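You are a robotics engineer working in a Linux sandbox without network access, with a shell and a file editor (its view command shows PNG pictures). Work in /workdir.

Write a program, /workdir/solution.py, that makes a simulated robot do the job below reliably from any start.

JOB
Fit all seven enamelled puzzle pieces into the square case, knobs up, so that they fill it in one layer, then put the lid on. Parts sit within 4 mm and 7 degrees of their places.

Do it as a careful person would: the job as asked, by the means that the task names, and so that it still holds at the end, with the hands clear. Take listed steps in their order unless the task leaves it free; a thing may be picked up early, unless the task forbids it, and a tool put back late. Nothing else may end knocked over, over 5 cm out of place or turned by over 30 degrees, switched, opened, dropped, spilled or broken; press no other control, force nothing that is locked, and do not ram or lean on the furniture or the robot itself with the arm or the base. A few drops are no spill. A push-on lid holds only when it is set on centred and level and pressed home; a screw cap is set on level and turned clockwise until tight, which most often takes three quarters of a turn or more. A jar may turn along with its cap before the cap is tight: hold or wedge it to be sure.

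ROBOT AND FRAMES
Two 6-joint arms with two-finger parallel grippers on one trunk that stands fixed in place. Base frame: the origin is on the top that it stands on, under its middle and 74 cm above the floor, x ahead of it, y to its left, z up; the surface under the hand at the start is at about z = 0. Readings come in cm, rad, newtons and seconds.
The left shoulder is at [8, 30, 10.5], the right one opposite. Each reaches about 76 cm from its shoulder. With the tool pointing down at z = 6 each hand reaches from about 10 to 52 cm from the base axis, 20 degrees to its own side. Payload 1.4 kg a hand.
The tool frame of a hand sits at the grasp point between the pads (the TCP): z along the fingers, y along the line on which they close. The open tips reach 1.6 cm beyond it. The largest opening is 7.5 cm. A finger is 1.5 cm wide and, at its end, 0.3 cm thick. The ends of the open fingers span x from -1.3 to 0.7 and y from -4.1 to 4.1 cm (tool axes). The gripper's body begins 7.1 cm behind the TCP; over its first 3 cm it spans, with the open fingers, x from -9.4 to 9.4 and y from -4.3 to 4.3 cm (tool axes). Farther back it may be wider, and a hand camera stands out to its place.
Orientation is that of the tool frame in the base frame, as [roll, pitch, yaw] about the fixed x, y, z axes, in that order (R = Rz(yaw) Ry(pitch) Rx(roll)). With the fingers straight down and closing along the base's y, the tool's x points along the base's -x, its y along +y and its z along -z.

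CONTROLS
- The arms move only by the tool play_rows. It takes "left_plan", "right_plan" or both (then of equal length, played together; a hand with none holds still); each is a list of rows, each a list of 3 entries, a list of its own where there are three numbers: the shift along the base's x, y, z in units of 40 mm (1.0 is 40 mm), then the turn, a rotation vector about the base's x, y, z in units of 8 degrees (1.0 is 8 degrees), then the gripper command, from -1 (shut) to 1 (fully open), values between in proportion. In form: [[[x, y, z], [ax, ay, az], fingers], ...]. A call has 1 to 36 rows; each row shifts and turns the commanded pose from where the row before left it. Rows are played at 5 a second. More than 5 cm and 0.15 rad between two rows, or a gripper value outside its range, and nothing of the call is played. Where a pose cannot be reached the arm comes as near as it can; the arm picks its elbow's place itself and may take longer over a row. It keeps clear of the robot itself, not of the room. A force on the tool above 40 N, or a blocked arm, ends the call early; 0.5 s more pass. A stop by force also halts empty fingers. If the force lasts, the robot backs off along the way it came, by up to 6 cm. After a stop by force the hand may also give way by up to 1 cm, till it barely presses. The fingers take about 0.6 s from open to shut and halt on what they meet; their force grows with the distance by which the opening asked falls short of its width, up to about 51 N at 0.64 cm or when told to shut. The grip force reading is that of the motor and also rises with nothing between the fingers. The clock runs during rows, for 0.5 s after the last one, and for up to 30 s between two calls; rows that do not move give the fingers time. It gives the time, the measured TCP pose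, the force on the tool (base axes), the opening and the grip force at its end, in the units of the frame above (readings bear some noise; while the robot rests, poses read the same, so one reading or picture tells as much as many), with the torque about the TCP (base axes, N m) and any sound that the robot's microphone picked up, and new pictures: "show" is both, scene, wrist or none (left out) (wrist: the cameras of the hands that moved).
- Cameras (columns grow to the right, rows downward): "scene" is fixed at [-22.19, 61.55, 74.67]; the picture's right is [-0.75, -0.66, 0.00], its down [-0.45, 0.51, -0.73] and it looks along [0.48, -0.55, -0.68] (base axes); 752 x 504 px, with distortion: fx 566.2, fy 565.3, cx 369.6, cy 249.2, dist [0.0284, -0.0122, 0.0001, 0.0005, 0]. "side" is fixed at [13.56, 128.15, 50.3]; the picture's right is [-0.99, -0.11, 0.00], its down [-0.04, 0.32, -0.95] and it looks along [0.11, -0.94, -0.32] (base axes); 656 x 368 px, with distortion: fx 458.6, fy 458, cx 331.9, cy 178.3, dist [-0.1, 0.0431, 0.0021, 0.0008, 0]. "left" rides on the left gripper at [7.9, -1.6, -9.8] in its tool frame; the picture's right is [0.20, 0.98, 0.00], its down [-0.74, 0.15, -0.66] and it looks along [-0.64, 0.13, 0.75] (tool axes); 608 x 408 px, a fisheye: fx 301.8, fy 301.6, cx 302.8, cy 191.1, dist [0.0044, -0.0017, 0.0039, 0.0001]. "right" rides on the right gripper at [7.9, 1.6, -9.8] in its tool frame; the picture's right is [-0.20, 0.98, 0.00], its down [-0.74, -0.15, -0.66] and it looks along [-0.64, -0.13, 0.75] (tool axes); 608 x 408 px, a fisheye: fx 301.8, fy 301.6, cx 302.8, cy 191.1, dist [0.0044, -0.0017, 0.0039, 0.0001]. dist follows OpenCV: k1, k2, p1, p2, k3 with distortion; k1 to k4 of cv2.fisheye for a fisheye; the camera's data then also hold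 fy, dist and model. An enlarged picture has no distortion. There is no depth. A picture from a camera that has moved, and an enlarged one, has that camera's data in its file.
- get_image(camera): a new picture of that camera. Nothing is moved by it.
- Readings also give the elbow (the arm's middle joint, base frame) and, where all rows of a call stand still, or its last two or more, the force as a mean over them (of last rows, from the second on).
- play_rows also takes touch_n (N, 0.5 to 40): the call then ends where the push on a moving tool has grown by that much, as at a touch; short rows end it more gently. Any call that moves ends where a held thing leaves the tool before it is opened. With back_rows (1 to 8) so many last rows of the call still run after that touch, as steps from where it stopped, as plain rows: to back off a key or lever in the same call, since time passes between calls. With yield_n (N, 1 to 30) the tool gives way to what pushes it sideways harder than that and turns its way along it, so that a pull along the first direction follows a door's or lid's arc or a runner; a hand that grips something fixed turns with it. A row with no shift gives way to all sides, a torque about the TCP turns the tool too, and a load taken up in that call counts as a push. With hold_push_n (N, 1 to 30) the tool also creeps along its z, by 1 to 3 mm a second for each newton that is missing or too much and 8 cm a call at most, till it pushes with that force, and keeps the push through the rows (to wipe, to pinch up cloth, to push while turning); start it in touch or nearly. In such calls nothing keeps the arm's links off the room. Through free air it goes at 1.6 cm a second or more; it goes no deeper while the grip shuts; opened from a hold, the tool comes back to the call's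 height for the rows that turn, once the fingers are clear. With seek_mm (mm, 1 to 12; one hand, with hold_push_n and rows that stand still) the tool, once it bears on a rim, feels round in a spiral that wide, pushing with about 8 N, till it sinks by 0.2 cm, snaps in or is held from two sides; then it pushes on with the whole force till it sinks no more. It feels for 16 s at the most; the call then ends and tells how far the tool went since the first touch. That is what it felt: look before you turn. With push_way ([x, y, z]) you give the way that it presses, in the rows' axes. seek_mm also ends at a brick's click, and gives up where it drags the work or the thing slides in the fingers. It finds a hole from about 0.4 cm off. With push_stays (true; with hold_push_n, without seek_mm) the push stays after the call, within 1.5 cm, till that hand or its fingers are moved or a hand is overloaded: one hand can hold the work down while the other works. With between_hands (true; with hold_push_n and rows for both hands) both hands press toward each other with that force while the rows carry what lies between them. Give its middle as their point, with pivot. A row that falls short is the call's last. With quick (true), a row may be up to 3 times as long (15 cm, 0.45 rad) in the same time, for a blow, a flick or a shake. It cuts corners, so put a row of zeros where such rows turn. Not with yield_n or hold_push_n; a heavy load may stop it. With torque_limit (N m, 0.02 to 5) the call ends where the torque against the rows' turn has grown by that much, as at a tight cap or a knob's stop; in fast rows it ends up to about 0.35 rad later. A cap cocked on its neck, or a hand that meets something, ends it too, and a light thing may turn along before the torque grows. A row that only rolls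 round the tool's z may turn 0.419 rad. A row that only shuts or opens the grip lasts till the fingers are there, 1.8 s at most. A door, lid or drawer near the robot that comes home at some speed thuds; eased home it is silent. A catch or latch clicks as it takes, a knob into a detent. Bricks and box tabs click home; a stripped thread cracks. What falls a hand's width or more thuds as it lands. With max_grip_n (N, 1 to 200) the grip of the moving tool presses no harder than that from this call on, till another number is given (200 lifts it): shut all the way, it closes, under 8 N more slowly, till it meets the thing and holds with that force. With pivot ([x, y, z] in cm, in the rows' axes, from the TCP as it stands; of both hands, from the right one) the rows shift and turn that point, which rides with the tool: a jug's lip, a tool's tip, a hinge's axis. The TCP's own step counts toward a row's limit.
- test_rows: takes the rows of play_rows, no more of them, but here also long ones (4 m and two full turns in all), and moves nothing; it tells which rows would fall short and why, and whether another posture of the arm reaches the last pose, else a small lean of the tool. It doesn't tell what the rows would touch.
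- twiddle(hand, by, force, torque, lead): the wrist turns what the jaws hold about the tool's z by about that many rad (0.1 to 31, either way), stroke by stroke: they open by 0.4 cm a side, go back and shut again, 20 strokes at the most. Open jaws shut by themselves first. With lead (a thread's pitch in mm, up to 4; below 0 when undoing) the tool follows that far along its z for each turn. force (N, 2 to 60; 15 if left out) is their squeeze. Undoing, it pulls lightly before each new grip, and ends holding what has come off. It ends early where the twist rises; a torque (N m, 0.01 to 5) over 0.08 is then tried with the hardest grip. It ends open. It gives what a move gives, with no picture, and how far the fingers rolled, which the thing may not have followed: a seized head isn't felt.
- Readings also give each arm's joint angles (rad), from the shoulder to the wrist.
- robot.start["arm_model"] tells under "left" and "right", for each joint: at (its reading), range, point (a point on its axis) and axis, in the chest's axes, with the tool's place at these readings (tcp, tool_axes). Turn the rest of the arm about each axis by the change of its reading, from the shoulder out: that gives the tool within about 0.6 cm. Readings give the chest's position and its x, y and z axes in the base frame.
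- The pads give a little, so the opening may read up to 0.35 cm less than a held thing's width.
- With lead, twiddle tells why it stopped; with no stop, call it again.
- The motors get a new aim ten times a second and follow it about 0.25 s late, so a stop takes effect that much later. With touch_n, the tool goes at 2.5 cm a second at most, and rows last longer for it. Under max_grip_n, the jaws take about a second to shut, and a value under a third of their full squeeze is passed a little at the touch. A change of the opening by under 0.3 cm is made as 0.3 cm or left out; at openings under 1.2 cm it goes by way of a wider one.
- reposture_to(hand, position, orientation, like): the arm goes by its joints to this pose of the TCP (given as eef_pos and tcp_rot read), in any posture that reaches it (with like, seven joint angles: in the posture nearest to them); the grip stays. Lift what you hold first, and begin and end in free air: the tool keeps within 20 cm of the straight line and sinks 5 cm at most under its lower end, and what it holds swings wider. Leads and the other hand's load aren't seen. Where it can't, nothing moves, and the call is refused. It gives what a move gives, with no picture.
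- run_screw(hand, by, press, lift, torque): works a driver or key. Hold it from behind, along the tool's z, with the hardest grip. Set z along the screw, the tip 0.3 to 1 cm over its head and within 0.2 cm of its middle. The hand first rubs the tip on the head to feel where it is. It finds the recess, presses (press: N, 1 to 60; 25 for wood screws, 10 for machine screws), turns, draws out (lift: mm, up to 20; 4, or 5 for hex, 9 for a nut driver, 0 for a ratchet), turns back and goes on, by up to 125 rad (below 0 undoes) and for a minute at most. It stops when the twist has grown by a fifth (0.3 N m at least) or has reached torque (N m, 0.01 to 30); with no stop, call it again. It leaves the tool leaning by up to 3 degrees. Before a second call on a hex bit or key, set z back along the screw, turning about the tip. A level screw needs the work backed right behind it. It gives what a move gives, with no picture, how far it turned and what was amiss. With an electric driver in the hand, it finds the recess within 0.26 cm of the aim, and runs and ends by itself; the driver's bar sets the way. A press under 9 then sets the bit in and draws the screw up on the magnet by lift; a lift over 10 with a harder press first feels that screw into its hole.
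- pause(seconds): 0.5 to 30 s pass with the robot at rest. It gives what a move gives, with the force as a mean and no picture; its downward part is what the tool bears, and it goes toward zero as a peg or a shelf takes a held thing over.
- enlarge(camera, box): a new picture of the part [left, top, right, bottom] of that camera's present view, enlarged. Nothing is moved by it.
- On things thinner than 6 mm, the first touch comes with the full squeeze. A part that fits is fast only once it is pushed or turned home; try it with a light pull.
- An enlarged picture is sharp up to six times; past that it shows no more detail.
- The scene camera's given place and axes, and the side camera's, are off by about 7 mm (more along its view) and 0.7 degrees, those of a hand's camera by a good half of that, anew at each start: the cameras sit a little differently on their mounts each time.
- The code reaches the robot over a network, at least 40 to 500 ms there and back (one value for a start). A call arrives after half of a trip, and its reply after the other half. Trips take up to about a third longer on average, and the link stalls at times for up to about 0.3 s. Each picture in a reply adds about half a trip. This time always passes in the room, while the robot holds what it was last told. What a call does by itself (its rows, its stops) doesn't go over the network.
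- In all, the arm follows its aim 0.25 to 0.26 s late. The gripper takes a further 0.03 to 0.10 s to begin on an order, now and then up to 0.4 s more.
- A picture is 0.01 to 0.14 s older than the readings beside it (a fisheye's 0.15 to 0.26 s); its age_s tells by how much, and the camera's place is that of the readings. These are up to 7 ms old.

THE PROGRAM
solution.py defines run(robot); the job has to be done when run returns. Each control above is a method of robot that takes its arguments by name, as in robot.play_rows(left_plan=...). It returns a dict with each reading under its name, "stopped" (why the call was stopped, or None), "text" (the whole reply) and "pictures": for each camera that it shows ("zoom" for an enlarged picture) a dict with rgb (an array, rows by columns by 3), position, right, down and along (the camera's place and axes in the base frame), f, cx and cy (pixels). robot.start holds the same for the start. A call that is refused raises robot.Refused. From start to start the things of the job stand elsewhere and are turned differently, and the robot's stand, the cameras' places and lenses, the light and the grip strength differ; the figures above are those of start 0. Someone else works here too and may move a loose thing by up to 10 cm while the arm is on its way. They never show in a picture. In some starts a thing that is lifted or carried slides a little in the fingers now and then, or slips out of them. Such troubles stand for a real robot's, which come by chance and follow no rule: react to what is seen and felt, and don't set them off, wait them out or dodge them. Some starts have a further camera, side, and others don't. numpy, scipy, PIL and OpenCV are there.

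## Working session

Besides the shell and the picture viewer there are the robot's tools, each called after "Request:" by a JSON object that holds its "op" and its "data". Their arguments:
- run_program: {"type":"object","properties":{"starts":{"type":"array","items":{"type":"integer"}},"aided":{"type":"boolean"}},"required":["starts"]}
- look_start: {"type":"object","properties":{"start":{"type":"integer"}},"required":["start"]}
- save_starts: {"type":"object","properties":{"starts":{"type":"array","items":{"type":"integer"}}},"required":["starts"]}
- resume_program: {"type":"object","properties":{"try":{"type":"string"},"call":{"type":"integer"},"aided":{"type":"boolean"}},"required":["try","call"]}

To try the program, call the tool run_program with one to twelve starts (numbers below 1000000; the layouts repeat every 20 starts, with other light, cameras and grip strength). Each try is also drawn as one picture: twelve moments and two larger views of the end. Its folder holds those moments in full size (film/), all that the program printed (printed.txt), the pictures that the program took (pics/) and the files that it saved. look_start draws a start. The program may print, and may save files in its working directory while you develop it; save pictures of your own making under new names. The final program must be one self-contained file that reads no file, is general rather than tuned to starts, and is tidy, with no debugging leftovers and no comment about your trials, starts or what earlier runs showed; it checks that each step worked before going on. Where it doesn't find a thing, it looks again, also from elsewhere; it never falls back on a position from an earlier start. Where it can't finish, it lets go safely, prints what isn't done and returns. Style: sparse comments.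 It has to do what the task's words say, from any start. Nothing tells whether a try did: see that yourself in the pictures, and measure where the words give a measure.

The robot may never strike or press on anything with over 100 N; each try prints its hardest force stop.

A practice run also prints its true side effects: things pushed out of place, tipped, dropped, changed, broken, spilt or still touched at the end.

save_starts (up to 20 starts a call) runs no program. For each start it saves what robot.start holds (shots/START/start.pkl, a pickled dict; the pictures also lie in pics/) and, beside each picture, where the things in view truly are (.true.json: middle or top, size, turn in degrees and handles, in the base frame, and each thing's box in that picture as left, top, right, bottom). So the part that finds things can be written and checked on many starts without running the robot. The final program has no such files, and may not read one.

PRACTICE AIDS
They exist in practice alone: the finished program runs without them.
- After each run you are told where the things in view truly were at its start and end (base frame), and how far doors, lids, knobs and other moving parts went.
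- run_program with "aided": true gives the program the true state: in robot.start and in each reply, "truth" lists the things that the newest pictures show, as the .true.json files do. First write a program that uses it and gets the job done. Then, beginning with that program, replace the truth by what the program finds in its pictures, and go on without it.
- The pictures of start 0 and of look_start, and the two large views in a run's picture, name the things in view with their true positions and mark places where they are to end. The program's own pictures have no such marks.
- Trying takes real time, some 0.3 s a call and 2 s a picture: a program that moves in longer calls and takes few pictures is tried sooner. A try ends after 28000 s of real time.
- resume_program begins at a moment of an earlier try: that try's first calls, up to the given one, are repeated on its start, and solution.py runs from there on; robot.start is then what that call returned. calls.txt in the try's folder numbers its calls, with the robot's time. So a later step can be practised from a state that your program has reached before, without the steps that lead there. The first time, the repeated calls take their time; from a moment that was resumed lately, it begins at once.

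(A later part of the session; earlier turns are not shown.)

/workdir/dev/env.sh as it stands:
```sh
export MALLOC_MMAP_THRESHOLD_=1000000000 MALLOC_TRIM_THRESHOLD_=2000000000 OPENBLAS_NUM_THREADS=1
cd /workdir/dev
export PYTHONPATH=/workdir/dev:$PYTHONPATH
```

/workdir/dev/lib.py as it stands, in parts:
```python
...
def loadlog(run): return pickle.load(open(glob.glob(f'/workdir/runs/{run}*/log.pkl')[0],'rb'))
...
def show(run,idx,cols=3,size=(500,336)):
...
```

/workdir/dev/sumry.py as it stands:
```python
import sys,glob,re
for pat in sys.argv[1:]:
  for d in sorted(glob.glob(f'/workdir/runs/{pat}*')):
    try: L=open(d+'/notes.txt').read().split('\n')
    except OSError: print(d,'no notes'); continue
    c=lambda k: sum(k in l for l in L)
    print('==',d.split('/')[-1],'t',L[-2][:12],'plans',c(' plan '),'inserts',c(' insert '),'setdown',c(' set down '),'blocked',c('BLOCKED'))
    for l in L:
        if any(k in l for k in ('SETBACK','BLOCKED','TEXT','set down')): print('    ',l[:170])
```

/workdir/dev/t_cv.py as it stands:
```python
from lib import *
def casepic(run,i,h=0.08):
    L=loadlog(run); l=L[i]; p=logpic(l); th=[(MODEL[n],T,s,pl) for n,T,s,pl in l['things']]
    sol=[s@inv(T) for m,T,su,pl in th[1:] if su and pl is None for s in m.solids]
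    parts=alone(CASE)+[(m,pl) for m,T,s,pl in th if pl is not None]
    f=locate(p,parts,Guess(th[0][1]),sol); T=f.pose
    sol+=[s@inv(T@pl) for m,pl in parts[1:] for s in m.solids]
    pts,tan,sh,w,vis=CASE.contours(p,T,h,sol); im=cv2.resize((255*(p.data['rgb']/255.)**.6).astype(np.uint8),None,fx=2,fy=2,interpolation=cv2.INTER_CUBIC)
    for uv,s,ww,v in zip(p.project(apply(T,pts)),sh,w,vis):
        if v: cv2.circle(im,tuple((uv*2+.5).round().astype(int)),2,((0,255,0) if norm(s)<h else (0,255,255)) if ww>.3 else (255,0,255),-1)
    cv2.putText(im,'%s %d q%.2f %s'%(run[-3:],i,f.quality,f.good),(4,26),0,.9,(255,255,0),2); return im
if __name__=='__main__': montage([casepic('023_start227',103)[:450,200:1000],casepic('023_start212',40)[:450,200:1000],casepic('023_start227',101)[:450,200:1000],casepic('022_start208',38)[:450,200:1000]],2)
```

```bash
. /workdir/dev/env.sh; python sumry.py 025; grep -vE " (steer|lower|expects) " /workdir/runs/025_start235/notes.txt | cut -c1-160 | sed -n 1,110p
```

```text
== 025_start230 t  720.0 p114  plans 11 inserts 7 setdown 1 blocked 0
      182.3 p39 TEXT stopped in row 3 (left hand): the held thing left the tool; the commanded pose is now the measured one []
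      182.3 p39 SETBACK the large triangle is not in the fingers
      207.3 p45 SETBACK the left arm cannot reach a pose
      207.3 p45 SETBACK the left arm cannot reach a pose
      207.3 p45 SETBACK the left arm cannot reach a pose
      207.3 p45 SETBACK the left arm cannot reach a pose
      207.3 p45 set down large triangle [33.89 26.58 4.85]
== 025_start233 t  628.9 p140  plans 13 inserts 12 setdown 1 blocked 0
       46.8 p15 SETBACK the large triangle is not seen where it lay
       61.2 p20 TEXT None ["left hand out of reach, approached as far as the arm can: row 1 (row 1: the arm would meet the robot's body; short by 0.5 cm and 0.0 rad)"]
       61.2 p20 SETBACK the left arm was stopped: out of reach
      274.5 p63 SETBACK the small triangle is not seen in the fingers
      287.9 p70 SETBACK the small triangle is not seen in the fingers
      300.4 p77 SETBACK the small triangle is not seen in the fingers
      309.6 p84 SETBACK the small triangle is not seen in the fingers
      309.6 p84 set down small triangle [33.76 5.21 4.82]
      495.1 p114 SETBACK the small triangle is not seen in its slot
== 025_start235 t  800.6 p135  plans 13 inserts 9 setdown 3 blocked 0
      119.2 p29 set down large triangle [18.88 9.15 4.62]
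      166.5 p36 SETBACK the case is not seen where it stood
      181.7 p40 SETBACK the case is not seen where it stood
      218.7 p46 SETBACK no arm can take the large triangle
      251.0 p52 set down large triangle [19.04 9.05 4.66]
      351.7 p66 SETBACK the right arm cannot reach a pose
      351.7 p66 SETBACK the right arm cannot reach a pose
      351.7 p66 SETBACK the right arm cannot reach a pose
      351.7 p66 SETBACK the right arm cannot reach a pose
      351.7 p66 set down medium triangle [36.81 -3.46 4.44]
      424.0 p77 SETBACK the slanted piece is not seen where it lay
      615.6 p105 TEXT None ['left hand out of reach, approached as far as the arm can: row 34 (row 34: joint 4 at its end (1 is at the shoulder); short by 0.5 cm and 0.035 rad
      615.6 p105 SETBACK the left arm was stopped: out of reach
      758.3 p126 TEXT None ['right hand out of reach, approached as far as the arm can: row 17 (row 17: joint 4 at its end (1 is at the shoulder); short by 0.7 cm and 0.07 rad
      758.3 p126 SETBACK the right arm was stopped: out of reach
== 025_start238 t  506.8 p94 E plans 8 inserts 7 setdown 0 blocked 0
== 025_start247 t  506.1 p91 E plans 11 inserts 7 setdown 0 blocked 0
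      271.5 p49 TEXT stopped in row 5 (left hand): the held thing left the tool; the commanded pose is now the measured one []
      271.5 p49 SETBACK the small triangle is not in the fingers
      287.2 p53 TEXT None ["left hand out of reach, approached as far as the arm can: row 10 (row 10: the arm would meet the robot's body; short by 0.1 cm and 0.122 rad)"]
      287.2 p53 SETBACK the left arm was stopped: out of reach
   8.0 p1 found left slanted piece 0.97 [24.08 -5.42 6.65] [False]
   8.0 p2 found left large triangle 1.00 [43.49 7.74 3.55] [False, False]
   8.0 p3 found left large triangle 0.81 [21.84 18.50 4.81] [True, False]
   8.0 p4 found left medium triangle 0.88 [41.40 -4.70 4.72] [False]
   8.0 p5 found left medium triangle 0.89 [41.41 -4.74 4.68] [True]
   8.0 p6 found left square 1.00 [43.63 18.43 2.48] [False]
  26.2 p7 track large triangle True 0.94 139
  26.2 p7 track medium triangle True 0.62 75
  26.2 p7 track slanted piece True 0.57 66
  37.3 p13 found right lid 0.97 [49.49 -57.73 3.16] [False]
  37.3 p14 found right small triangle 0.88 [9.68 -48.47 2.67] [False, False]
  37.3 p15 found right small triangle 0.84 [26.17 -50.38 3.46] [True, False]
  68.7 p18 track lid True 0.94 616
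  68.7 p18 track small triangle False 0.35 36
  76.3 p20 found scene case 0.81 [29.44 -21.75 0.45] [False]
  76.3 p21 found scene lid 0.99 [48.21 -57.34 3.35] [True]
  84.3 p24 track large triangle True 0.85 117
  84.3 p24 track medium triangle False 0.52 64
  84.3 p24 track slanted piece True 0.88 112
  84.3 p24 track small triangle False 0.17 13
  84.3 p25 found right case 0.93 [33.29 -21.09 0.61] [False]
  84.3 p25 plan large triangle right 1.70 1 [100.00 28.00] [45.41 9.44 2.67]
  93.2 p26 track large triangle True 0.96 134
  93.2 p26 plan large triangle left 2.27 0 [90.00 0.00] [24.06 20.96 2.83]
 106.7 p27 track large triangle True 0.99 154
 109.3 p28 track large triangle True 0.99 147
 115.8 p28 gripped 1.18 [0.01 -0.00 0.01 0.00 -0.00 -0.00]
 117.3 p29 hold True 0.98 132 [0.02 -0.07 0.02 0.04 0.05 0.56] [-0.18 -0.07 0.92]
 119.2 p29 set down large triangle [18.88 9.15 4.62]
 137.5 p30 track large triangle True 0.99 146
 137.5 p30 plan large triangle right 0.00 1 [90.00 0.00] [18.95 9.04 2.09]
 148.3 p31 track large triangle True 0.98 153
 150.8 p32 track large triangle True 0.98 144
 157.2 p32 gripped 1.18 [-0.01 0.00 0.13 0.00 0.00 0.00]
 159.0 p33 hold True 0.99 132 [0.03 -0.14 -0.13 -0.45 0.17 0.09] [-0.18 -0.14 0.77]
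 164.7 p34 track case True 0.84 80
 164.7 p34 insert large triangle [-0.00 -0.06] [-0.00 0.10] 0.19
 166.5 p35 hold True 0.70 89 [-0.01 -0.02 0.02 -0.33 0.23 -0.09] [-0.28 -0.18 0.86]
 166.5 p36 track case False 0.66 65
 166.5 p36 SETBACK the case is not seen where it stood
 172.6 p37 found right case 0.98 [33.70 -20.71 -0.38] [False]
 177.2 p38 track case True 0.83 76
 177.2 p38 insert large triangle [-0.00 -0.06] [-0.00 0.10] 0.19
 181.7 p39 hold True 0.74 90 [0.00 -0.00 0.00 -0.21 -0.04 -0.14] [-0.25 -0.23 0.84]
 181.7 p40 track case False 0.60 59
 181.7 p40 SETBACK the case is not seen where it stood
 187.6 p41 found right case 0.98 [33.78 -20.74 -0.23] [False]
 192.1 p42 track case True 0.83 76
 192.1 p42 insert large triangle [-0.00 -0.06] [-0.00 0.10] 0.19
 195.3 p43 hold True 0.89 118 [-0.01 0.01 -0.03 -0.25 -3.94 -0.15] [-0.19 -0.26 0.81]
 195.3 p44 track case False 0.50 50
 195.3 p44 align [-0.01 -0.05 -0.17] 0.13
 213.3 p45 hold True 0.79 93 [-0.02 0.00 0.07 -0.62 1.72 1.09] [-0.23 -0.29 0.89]
 213.3 p45 down True [-0.11 -0.07 -0.20] [0.11 0.08 -0.13]
 218.7 p46 track case True 0.70 166
 218.7 p46 seated large triangle True 0.86 [0.10 0.02] 0.98 rise 0.43
 218.7 p46 SETBACK no arm can take the large triangle
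 230.5 p48 track medium triangle True 0.77 92
 230.5 p48 track square True 0.88 68
 230.5 p49 found left large triangle 0.99 [45.56 9.45 2.61] [False, True]
 230.5 p49 plan large triangle left 2.54 1 [250.00 7.00] [45.56 9.45 2.61]
 238.8 p50 track large triangle True 0.79 107
 241.4 p51 track large triangle True 0.87 103
 249.2 p51 gripped 1.18 [-0.05 0.06 -0.07 0.00 0.00 0.00]
 251.0 p52 hold True 0.94 111 [0.03 -0.02 0.00 -0.19 0.12 -0.07] [-0.17 -0.03 0.94]
 251.0 p52 set down large triangle [19.04 9.05 4.66]
 272.6 p53 track large triangle True 0.99 136
 272.6 p53 plan large triangle right 0.36 1 [330.00 0.00] [18.87 9.30 2.38]
 283.8 p54 track large triangle True 0.97 147
 287.7 p55 track large triangle True 0.94 123
 298.1 p55 gripped 1.18 [-0.03 0.01 -0.19 -0.01 0.00 0.00]
 299.9 p56 hold True 0.92 98 [0.08 -0.26 0.19 0.12 1.60 -0.46] [-0.15 -0.26 1.10]
 304.8 p57 track case True 0.84 142
 304.8 p57 insert large triangle [0.06 -0.00] [0.02 0.10] 0.08
 308.5 p58 hold True 0.95 104 [-0.02 0.00 0.50 -0.28 0.74 1.89] [-0.16 -0.23 1.62]
 308.5 p59 track case True 0.73 122
 308.5 p59 align [0.22 -0.14 -0.37] 0.54
 312.7 p60 hold True 0.94 103 [-0.00 -0.00 -0.00 -0.11 -0.02 -0.03] [-0.16 -0.26 1.61]
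 312.7 p61 track case True 0.71 119
 312.7 p61 align [-0.02 -0.03 -0.18] 0.07
 332.3 p62 hold True 0.94 103 [-0.00 0.01 0.03 -0.38 0.83 0.25] [-0.18 -0.26 1.64]
 332.3 p62 down True [-0.03 -0.11 -0.01] [0.02 0.05 -0.05]
 337.6 p63 track case True 0.76 243
 337.6 p63 seated large triangle True 0.88 [0.08 0.05] 0.33 rise 0.08
 337.6 p63 plan medium triangle right 0.14 0 [90.00 -14.00] [42.97 -3.05 2.62]
 341.0 p64 track medium triangle True 0.87 111
 343.6 p65 track medium triangle True 0.82 99
 350.0 p65 gripped 1.15 [-0.05 0.03 0.16 -0.00 -0.00 0.00]
 351.7 p66 hold True 0.77 82 [-0.04 -0.19 -0.20 -0.05 0.28 0.29] [-0.22 -0.19 0.77]
 351.7 p66 SETBACK the right arm cannot reach a pose
 351.7 p66 SETBACK the right arm cannot reach a pose
 351.7 p66 SETBACK the right arm cannot reach a pose
 351.7 p66 SETBACK the right arm cannot reach a pose
 351.7 p66 set down medium triangle [36.81 -3.46 4.44]
 368.9 p67 track medium triangle True 0.82 97
 368.9 p67 plan medium triangle right 0.09 1 [300.00 0.00] [36.95 -3.01 2.52]
 374.9 p68 track medium triangle True 0.86 106
 378.8 p69 track medium triangle True 0.85 88
 386.5 p69 gripped 1.15 [-0.06 -0.08 0.19 -0.00 -0.01 0.00]
 388.3 p70 hold True 0.89 81 [0.11 -0.13 -0.22 -0.01 -0.67 -0.24] [-0.07 -0.13 0.68]
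 391.6 p71 track case True 0.89 171
 391.6 p71 insert medium triangle [-0.08 0.08] [0.14 -0.14] 0.25
 396.5 p72 hold True 0.96 87 [0.05 0.01 -0.08 -0.03 -0.07 -0.04] [-0.13 -0.14 0.74]
 396.5 p73 track case True 0.98 140
 396.5 p73 align [-0.11 0.04 -0.03] 0.12
 413.1 p74 hold True 0.95 87 [0.01 -0.00 -0.05 0.15 -0.25 -0.15] [-0.15 -0.15 0.73]
 413.1 p74 down True [-0.05 0.02 -0.04] [0.13 0.07 -0.02]
 418.6 p75 track case True 0.86 159
 418.6 p75 seated medium triangle True 0.95 [0.02 0.05] 0.07 rise 0.08
 418.6 p75 plan slanted piece right 0.00 0 [270.00 0.00] [25.65 -2.93 2.66]
```

```bash
. /workdir/dev/env.sh; grep -E " p(3[4-9]|4[0-6]|7[67]) " /workdir/runs/025_start235/notes.txt | grep -E "expects|slanted" | cut -c1-160; tail -1 /workdir/runs/025_start235/notes.txt; grep -vE " (steer|lower) " /workdir/runs/025_start233/notes.txt | grep -E " p(1[3-9]|2[0-2]|5[5-9]|6[0-9]|8[4-9]|9[0-3]|10[5-9]|11[0-9]) " | cut -c1-170; python -c "
from lib import *
show('025_start233',[15,16,20,57,58,61,62,109,112],3)"
```

```text
 164.7 p34 expects right case 0.84 [0.08 -0.09 0.15 0.96 1.32 0.82] 0.93
 166.5 p36 expects right case 0.66 [-0.18 0.49 0.41 8.12 0.79 -0.48] 31.61
 177.2 p38 expects right case 0.83 [-0.29 -0.02 0.20 1.33 2.27 1.01] 2.10
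 181.7 p40 expects right case 0.60 [-0.17 0.54 0.49 7.86 1.06 -0.34] 25.90
 192.1 p42 expects right case 0.83 [-0.17 -0.07 0.25 1.25 1.85 0.85] 1.85
 195.3 p44 expects right case 0.50 [-0.18 0.39 0.56 6.21 3.21 0.57] 7.70
 195.3 p44 expects right case 0.50 [-0.18 0.39 0.56 6.21 3.21 0.57] 7.70
 218.7 p46 expects right case 0.70 [0.06 -0.15 -0.22 -1.48 -1.93 -0.64] 6.53
 421.5 p76 track slanted piece True 0.92 129
 421.5 p76 expects right slanted piece 0.92 [-0.05 0.21 0.06 0.97 -1.01 0.87] 1.24
 424.0 p77 track slanted piece False 0.11 13
 424.0 p77 SETBACK the slanted piece is not seen where it lay
 800.6 p135 END real 528 s errors [-0.39 1.05 -1.22 -3.03 1.60 4.47 0.00 0.00 0.00 -0.00 -0.00 -0.00 0.09 0.17 0.23 -0.34 -0.07 0.13 -0.29 0.53 -0.84 -3.33 1.78 -3.01 0.00 0.00 -0.00 -0.00 -0.00 0.00 0.19 0.16 -0.01 -0.51 0.17 -0.12]
  36.2 p13 found left square 1.00 [39.67 35.76 1.80] [False]
  36.2 p13 plan large triangle left 0.13 0 [270.00 -14.00] [40.41 18.76 2.20]
  44.9 p14 track large triangle True 0.98 153
  44.9 p14 expects left large triangle 0.98 [0.45 0.62 0.37 0.37 -0.19 -0.46] 1.24
  46.8 p15 track large triangle False 0.19 26
  46.8 p15 SETBACK the large triangle is not seen where it lay
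  49.6 p17 track square True 0.99 114
  49.6 p17 expects left square 0.99 [0.55 0.06 0.05 1.22 -0.24 0.20] 0.47
  49.6 p18 found left large triangle 0.99 [37.02 14.46 2.22] [False, True]
  49.6 p18 expects left large triangle 0.99 [11.91 -15.69 -0.26 -0.05 -1.26 -24.03] 3993.75
  49.6 p18 plan large triangle left 0.15 0 [280.00 -14.00] [25.11 30.15 2.48]
  54.5 p19 track large triangle True 1.00 156
  54.5 p19 expects left large triangle 1.00 [-0.00 -0.01 -0.12 0.57 -1.19 0.04] 0.32
  56.5 p20 track large triangle True 0.97 138
  56.5 p20 expects left large triangle 0.97 [-0.01 -0.14 0.03 0.09 -0.40 -0.28] 1.74
  61.2 p20 TEXT None ["left hand out of reach, approached as far as the arm can: row 1 (row 1: the arm would meet the robot's body; short by 0.5 cm and 0.0 rad)"]
  61.2 p20 SETBACK the left arm was stopped: out of reach
  61.2 p20 plan large triangle left 0.30 0 [60.00 14.00] [25.05 30.05 2.39]
  66.4 p21 track large triangle True 0.97 147
  66.4 p21 expects left large triangle 0.97 [-0.25 -0.30 0.01 -0.81 -0.01 0.10] 1.31
  68.3 p22 track large triangle True 0.97 138
  68.3 p22 expects left large triangle 0.97 [-0.01 -0.11 -0.02 -0.37 0.25 -0.30] 1.46
  75.0 p22 gripped 1.18 [-0.06 -0.06 0.02 -0.00 0.00 -0.00]
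 247.9 p55 track small triangle True 0.79 83
 247.9 p55 expects right small triangle 0.79 [-0.05 0.07 -0.06 0.04 -0.44 0.33] 0.25
 254.6 p55 gripped 1.10 [0.02 0.06 -0.05 -0.00 -0.00 0.00]
 256.0 p56 hold True 0.58 51 [0.16 -0.02 -0.00 0.06 1.43 0.14] [-0.06 -0.02 0.94]
 262.9 p57 track case True 0.78 350
 262.9 p57 expects right case 0.78 [-0.87 -0.77 -0.49 0.59 -0.09 -0.01] 4.09
 262.9 p57 seated large triangle True 0.91 [0.04 -0.12] 0.15 rise 0.13
 262.9 p57 seated large triangle True 0.95 [-0.04 -0.04] 0.18 rise 0.20
 262.9 p57 seated medium triangle True 0.75 [-0.07 -0.03] 0.10 rise 0.07
 262.9 p57 seated slanted piece True 0.75 [0.00 -0.14] 0.15 rise 0.18
 262.9 p57 insert small triangle [0.07 0.07] [-0.11 -0.13] 0.22
 269.9 p58 hold False 0.36 29 [-0.00 -0.02 0.02 -0.01 0.89 0.59] [-0.45 -0.27 1.00]
 269.9 p59 track case True 0.80 246
 269.9 p59 expects right case 0.80 [-0.20 0.13 -0.10 0.67 0.15 -0.09] 1.59
 269.9 p59 align [0.20 -0.12 -0.19] 0.24
 274.5 p60 hold False 0.37 29 [0.00 -0.01 0.01 -0.03 0.90 0.66] [-0.47 -0.27 1.03]
 274.5 p61 track case True 0.79 238
 274.5 p61 expects right case 0.79 [0.01 0.04 -0.02 0.25 0.04 -0.01] 0.26
 274.5 p61 align [0.01 0.03 0.05] 0.04
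 274.5 p62 hold False 0.38 30 [0.00 -0.01 0.01 -0.03 0.98 0.71] [-0.47 -0.26 1.03]
 274.5 p63 track case True 0.80 240
 274.5 p63 expects right case 0.80 [0.00 0.01 -0.01 0.13 0.03 -0.00] 0.07
 274.5 p63 align [0.01 0.03 0.05] 0.04
 274.5 p63 SETBACK the small triangle is not seen in the fingers
 278.2 p64 track case True 0.81 400
 278.2 p64 expects right case 0.81 [0.20 -0.20 0.07 -0.20 -0.21 -0.08] 1.52
 278.2 p64 seated large triangle True 0.80 [0.05 -0.14] 0.04 rise 0.09
 278.2 p64 seated large triangle True 0.93 [-0.03 -0.05] 0.10 rise 0.15
 278.2 p64 seated medium triangle True 0.74 [-0.06 -0.03] 0.17 rise 0.04
 278.2 p64 seated slanted piece True 0.72 [-0.00 -0.16] 0.08 rise 0.19
 278.2 p64 insert small triangle [0.07 0.07] [-0.09 -0.13] 0.23
 282.5 p65 hold False 0.38 30 [0.00 -0.01 0.00 -0.02 0.90 0.75] [-0.54 -0.24 1.08]
 282.5 p66 track case True 0.81 249
 282.5 p66 expects right case 0.81 [-0.22 0.18 -0.05 0.23 0.06 0.18] 2.13
 282.5 p66 align [0.29 -0.15 -0.07] 0.33
 285.7 p67 hold False 0.37 29 [-0.01 -0.01 0.02 -0.01 0.71 0.70] [-0.56 -0.26 1.14]
 285.7 p68 track case True 0.81 251
 285.7 p68 expects right case 0.81 [-0.05 0.06 -0.04 0.20 -0.08 0.05] 0.77
 285.7 p68 align [0.13 -0.13 0.02] 0.19
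 287.9 p69 hold False 0.35 28 [0.01 -0.01 0.00 -0.02 0.82 0.78] [-0.56 -0.26 1.13]
 309.6 p84 track case True 0.80 239
 309.6 p84 expects right case 0.80 [-0.00 0.00 -0.00 0.13 -0.16 -0.04] 0.16
 309.6 p84 align [0.03 -0.01 0.02] 0.04
 309.6 p84 SETBACK the small triangle is not seen in the fingers
 309.6 p84 set down small triangle [33.76 5.21 4.82]
 322.8 p85 track small triangle True 0.67 71
 322.8 p85 expects right small triangle 0.67 [0.06 0.03 -0.00 0.31 0.06 -0.84] 0.00
 322.8 p85 plan small triangle left 0.09 0 [100.00 -7.00] [33.94 6.07 2.89]
 333.1 p86 track small triangle True 0.96 99
 333.1 p86 expects left small triangle 0.96 [0.24 -0.03 -0.25 -1.17 0.81 -0.27] 1.37
 336.3 p87 track small triangle True 0.96 93
 336.3 p87 expects left small triangle 0.96 [0.17 0.06 -0.10 -1.27 1.02 -0.20] 1.85
 341.7 p87 gripped 1.14 [-0.06 0.00 0.14 0.00 -0.00 0.00]
 343.3 p88 hold True 0.97 83 [-0.04 0.01 -0.01 0.04 -0.41 -0.13] [-0.23 0.01 0.92]
 345.6 p89 track case True 0.90 373
 345.6 p89 expects left case 0.90 [-0.09 0.02 -0.00 -0.22 -0.32 0.05] 0.59
 345.6 p89 seated medium triangle True 0.96 [-0.04 -0.03] 0.24 rise 0.07
 345.6 p89 seated slanted piece True 0.99 [-0.01 -0.11] 0.33 rise 0.28
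 345.6 p89 insert small triangle [0.07 0.07] [-0.05 -0.13] 0.23
 350.1 p90 hold True 0.94 80 [-0.02 0.01 0.04 -0.06 0.34 -0.04] [-0.26 0.02 0.94]
 350.1 p91 track case True 0.95 391
 350.1 p91 expects left case 0.95 [0.01 0.08 -0.09 -0.15 0.21 0.11] 0.79
 350.1 p91 align [0.04 -0.16 0.08] 0.17
 367.5 p92 hold True 0.95 81 [-0.01 -0.00 0.01 0.01 -0.39 -0.13] [-0.24 0.01 0.92]
 367.5 p92 down True [-0.05 -0.05 -0.05] [-0.00 0.03 -0.05]
 372.0 p93 track case True 0.93 439
 372.0 p93 expects left case 0.93 [-0.08 0.05 -0.07 -0.02 0.18 -0.07] 0.27
 372.0 p93 seated medium triangle True 0.98 [-0.04 -0.03] 0.25 rise 0.14
 372.0 p93 seated slanted piece True 0.86 [-0.03 -0.11] 0.77 rise 0.09
 372.0 p93 seated small triangle True 0.85 [0.05 0.11] 0.08 rise 0.04
 372.0 p93 plan square left 0.02 0 [40.00 -7.00] [40.97 34.22 2.17]
 441.9 p105 track case True 0.85 487
 441.9 p105 expects right case 0.85 [-0.50 -0.15 -0.09 0.34 -0.13 0.23] 3.33
 441.9 p105 seated large triangle True 0.89 [-0.10 -0.07] 0.06 rise 0.12
 441.9 p105 seated medium triangle True 0.93 [-0.08 -0.07] 0.00 rise 0.11
 441.9 p105 seated slanted piece True 0.96 [-0.03 -0.15] 0.25 rise 0.19
 441.9 p105 seated small triangle True 0.51 [0.01 0.07] 0.26 rise 0.04
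 441.9 p105 seated square True 0.98 [-0.07 0.08] 0.07 rise 0.13
 441.9 p105 insert small triangle [-0.04 0.00] [-0.00 0.02] 0.11
 446.7 p106 hold True 0.85 73 [-0.08 -0.06 0.16 -0.02 0.96 -0.06] [-0.31 -0.12 1.03]
 446.7 p107 track case True 0.90 520
 446.7 p107 expects right case 0.90 [-0.04 -0.08 -0.03 0.21 0.09 -0.01] 0.54
 446.7 p107 align [0.07 -0.00 -0.14] 0.08
 460.0 p108 hold True 0.84 72 [-0.08 -0.03 0.13 -0.03 -0.16 -0.29] [-0.29 -0.10 1.01]
 460.0 p108 down True [0.13 0.11 0.12] [0.05 0.11 0.12]
 464.5 p109 track case True 0.83 580
 464.5 p109 expects right case 0.83 [-0.15 0.10 0.01 0.11 0.25 0.33] 0.60
 464.5 p109 seated large triangle True 0.96 [-0.09 -0.07] 0.15 rise 0.08
 464.5 p109 seated medium triangle True 0.93 [-0.08 -0.06] 0.05 rise 0.12
 464.5 p109 seated slanted piece True 0.84 [-0.03 -0.14] 0.22 rise 0.15
 464.5 p109 seated small triangle True 0.85 [0.07 -0.03] 0.48 rise 0.08
 464.5 p109 seated small triangle True 0.86 [-0.01 0.06] 0.19 rise 0.16
 464.5 p109 seated square True 0.80 [-0.07 0.08] 0.23 rise 0.09
 467.4 p110 track case True 0.90 810
 467.4 p110 expects right case 0.90 [0.11 -0.01 0.13 0.32 0.29 -0.20] 1.23
 467.4 p110 seated large triangle True 0.99 [0.09 -0.20] 0.33 rise 0.09
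 467.4 p110 seated large triangle True 0.99 [-0.02 -0.09] 0.24 rise 0.11
 467.4 p110 seated medium triangle True 0.84 [-0.02 -0.06] 0.02 rise 0.10
 467.4 p110 seated slanted piece True 0.99 [0.03 -0.16] 0.24 rise 0.09
 467.4 p110 seated small triangle True 0.82 [0.14 -0.02] 0.49 rise 0.28
 467.4 p110 seated square True 0.89 [-0.00 0.07] 0.00 rise 0.15
 474.7 p111 track case True 0.84 805
 474.7 p111 expects right case 0.84 [0.36 -0.01 0.08 -0.16 -0.06 0.11] 1.37
 474.7 p111 seated large triangle True 0.99 [0.14 -0.19] 0.11 rise 0.17
 474.7 p111 seated large triangle True 0.99 [0.03 -0.08] 0.23 rise 0.07
 474.7 p111 seated medium triangle True 0.72 [-0.01 -0.06] 0.10 rise 0.22
 474.7 p111 seated slanted piece True 0.97 [0.06 -0.15] 0.15 rise 0.22
 474.7 p111 seated small triangle True 0.79 [0.18 -0.01] 0.52 rise 0.18
 474.7 p111 seated small triangle False 0.35 [0.10 0.04] 0.37 rise 0.04
 474.7 p111 seated square True 1.00 [0.00 0.06] 0.24 rise 0.08
 484.3 p112 track case True 0.97 921
 484.3 p112 expects right case 0.97 [-0.03 0.00 0.02 0.46 -0.17 -0.38] 0.88
 484.3 p112 seated small triangle True 0.94 [0.09 0.01] 0.06 rise 0.22
 490.6 p113 track case True 0.84 805
 490.6 p113 expects right case 0.84 [-0.02 -0.09 0.01 -0.04 -0.08 -0.08] 0.16
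 490.6 p113 seated small triangle True 0.65 [0.08 0.02] 0.07 rise 0.07
 495.1 p114 track case True 0.86 794
 495.1 p114 expects right case 0.86 [0.29 0.19 0.28 0.14 -0.66 0.08] 2.19
 495.1 p114 seated small triangle False 0.48 [0.09 0.07] 0.10 rise 0.15
 495.1 p114 SETBACK the small triangle is not seen in its slot
 501.7 p115 found right small triangle 0.77 [34.45 -2.15 2.82] [True, False]
 501.7 p115 plan small triangle right 0.13 0 [120.00 7.00] [34.45 -2.15 2.82]
 505.0 p116 track small triangle True 0.99 106
 505.0 p116 expects right small triangle 0.99 [-0.05 0.07 -0.24 -0.54 0.45 -0.28] 0.60
 507.0 p117 track small triangle True 0.97 94
 507.0 p117 expects right small triangle 0.97 [-0.02 0.13 -0.02 0.40 0.79 -0.25] 0.92
 514.9 p117 gripped 1.14 [-0.08 -0.05 -0.10 -0.00 0.01 0.00]
 516.5 p118 hold True 0.82 69 [0.15 -0.05 0.07 0.02 1.06 -0.42] [-0.07 -0.06 1.01]
 518.4 p119 track case True 0.92 465
 518.4 p119 expects right case 0.92 [-0.19 0.05 -0.06 -0.08 -0.85 0.05] 5.95
 518.4 p119 seated medium triangle True 0.98 [-0.01 -0.04] 0.22 rise 0.04
 518.4 p119 seated slanted piece True 0.98 [0.02 -0.12] 0.50 rise 0.19
 518.4 p119 seated square True 0.99 [-0.07 0.03] 0.17 rise 0.16
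 518.4 p119 insert small triangle [0.07 0.07] [0.05 -0.05] 0.14
```

View /tmp/m.png

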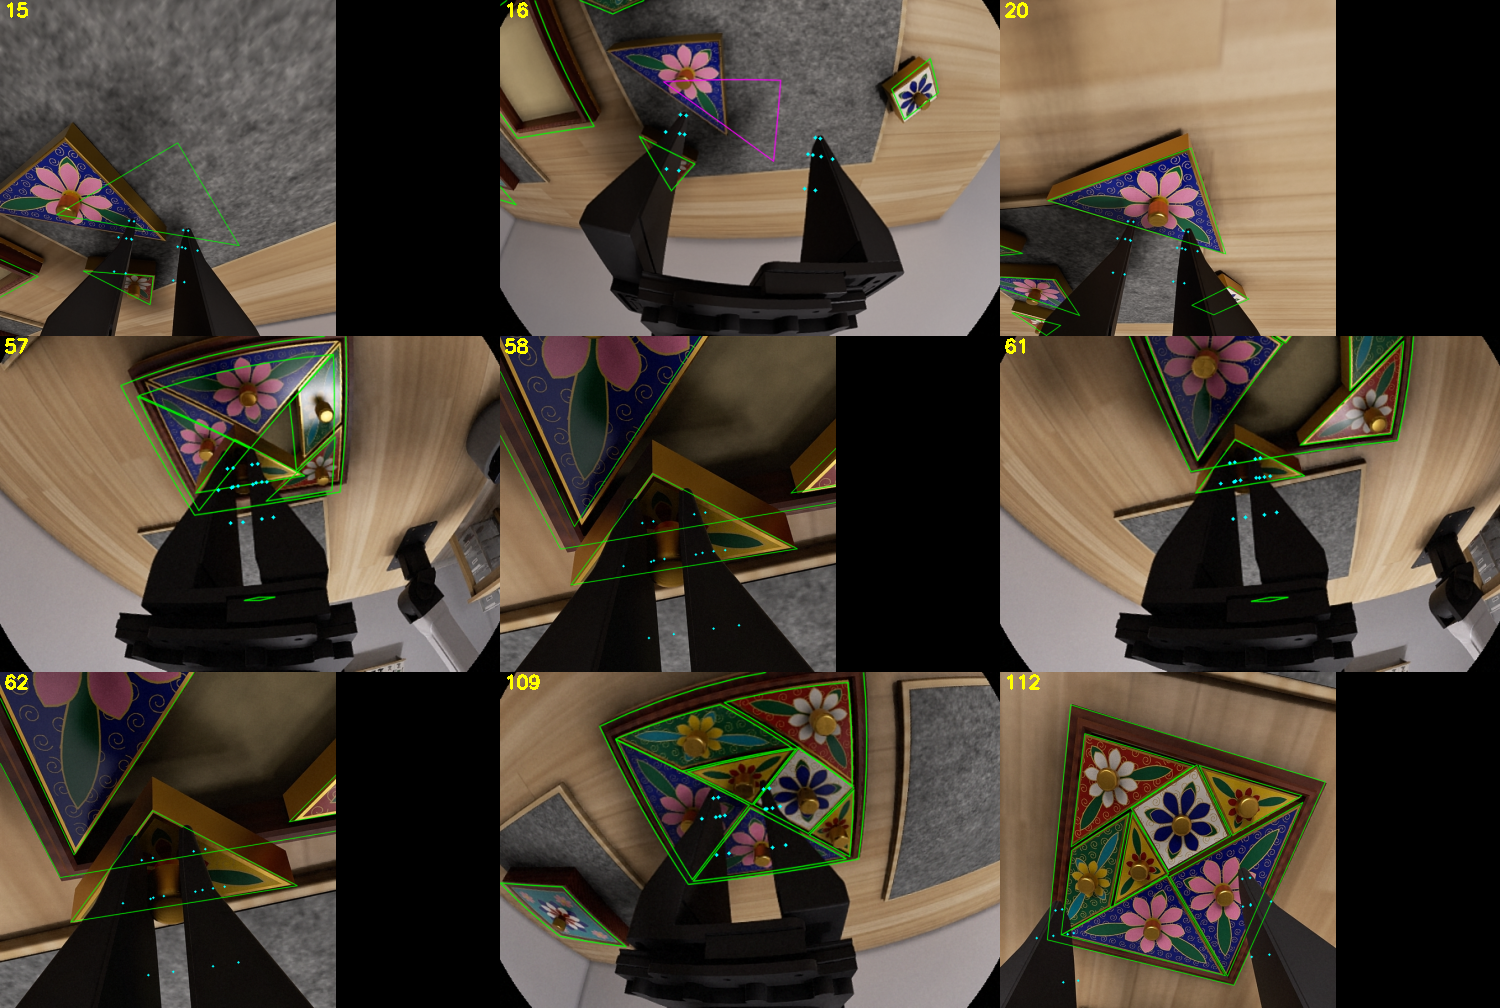

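```bash
. /workdir/dev/env.sh; grep -vE " (steer|lower) " /workdir/runs/025_start247/notes.txt | grep -E " p(4[6-9]|5[0-6]) " | cut -c1-150; python -c "
from t_cv import *
a=casepic('025_start235',36)[:600,150:1050]; b=casepic('025_start235',44)[:600,150:1050]
show('025_start235',[76,77],2,(450,300)); c=cv2.imread('/tmp/m.png')[...,::-1]
show('025_start247',[52,53],2,(450,300)); d=cv2.imread('/tmp/m.png')[...,::-1]
cv2.imwrite('/tmp/m.png',np.vstack([np.hstack([a,b]),np.hstack([c,d])])[...,::-1])
L=loadlog('025_start247'); print(L[53]['q'],L[53]['hand'][:3,3],L[54]['q'],L[54]['hand'][:3,3])"
```

```text
 248.7 p46 track case True 0.94 479
 248.7 p46 expects left case 0.94 [-0.07 0.03 -0.04 -0.25 0.07 -0.25] 0.37
 248.7 p46 seated large triangle True 0.98 [-0.02 -0.03] 0.01 rise 0.07
 248.7 p46 seated large triangle True 1.00 [-0.05 0.07] 0.40 rise 0.12
 248.7 p46 seated medium triangle True 0.98 [-0.02 0.07] 0.14 rise 0.14
 248.7 p46 seated slanted piece True 0.97 [0.04 -0.02] 0.15 rise 0.24
 248.7 p46 plan small triangle left 0.13 0 [270.00 -14.00] [20.93 -14.34 3.05]
 254.7 p47 track small triangle True 0.83 88
 254.7 p47 expects left small triangle 0.83 [-0.28 -0.32 0.10 -0.89 0.30 -0.33] 0.45
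 258.3 p48 track small triangle True 0.81 85
 258.3 p48 expects left small triangle 0.81 [0.04 -0.08 0.22 -0.47 0.16 0.09] 0.69
 267.0 p48 gripped 1.12 [-0.02 -0.06 -0.00 0.00 -0.00 0.00]
 268.5 p49 hold True 0.74 66 [0.02 0.03 0.06 -0.03 1.10 0.03] [-0.18 0.03 1.03]
 271.5 p49 TEXT stopped in row 5 (left hand): the held thing left the tool; the commanded pose is now the measured one []
 271.5 p49 SETBACK the small triangle is not in the fingers
 275.3 p51 track lid True 0.94 580
 275.3 p51 expects left lid 0.94 [0.19 0.14 0.06 -0.46 -0.59 1.47] 1.16
 275.3 p51 track small triangle False 0.11 11
 275.3 p52 found left small triangle 0.71 [21.09 -8.84 3.50] [True, False]
 275.3 p52 expects left small triangle 0.71 [18.94 2.85 0.04 6.48 0.74 -129.66] 1578.85
 275.3 p52 plan small triangle left 0.21 0 [220.00 0.00] [2.15 -11.68 3.45]
 283.6 p53 track small triangle True 0.92 98
 283.6 p53 expects left small triangle 0.92 [-1.52 -1.50 -1.02 2.01 5.87 -9.00] 1.80
 283.6 p53 plan small triangle left 0.07 0 [70.00 -7.00] [0.73 -13.12 2.32]
 287.2 p53 TEXT None ["left hand out of reach, approached as far as the arm can: row 10 (row 10: the arm would meet the robot's body; short by 0.1 cm 
 287.2 p53 SETBACK the left arm was stopped: out of reach
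 287.2 p53 plan small triangle left 0.15 1 [230.00 0.00] [0.73 -13.12 2.32]
 290.2 p54 track small triangle True 0.97 100
 290.2 p54 expects left small triangle 0.97 [-0.06 -0.04 0.15 -0.26 1.31 0.20] 0.24
 292.6 p55 track small triangle True 0.89 78
 292.6 p55 expects left small triangle 0.89 [0.02 -0.07 0.04 0.36 1.44 0.60] 0.59
 298.7 p55 gripped 1.12 [0.01 -0.05 0.05 -0.00 -0.00 -0.00]
 300.4 p56 hold True 0.78 49 [0.11 0.06 -0.07 -0.04 -0.52 -0.41] [-0.08 0.06 0.83]
[-1.62  0.52  1.21  1.39  0.09 -1.76] [  1.24 -11.64  11.05] [-1.6   0.61  1.13  1.4  -0.02 -1.75] [  0.2  -13.21  10.  ]
```

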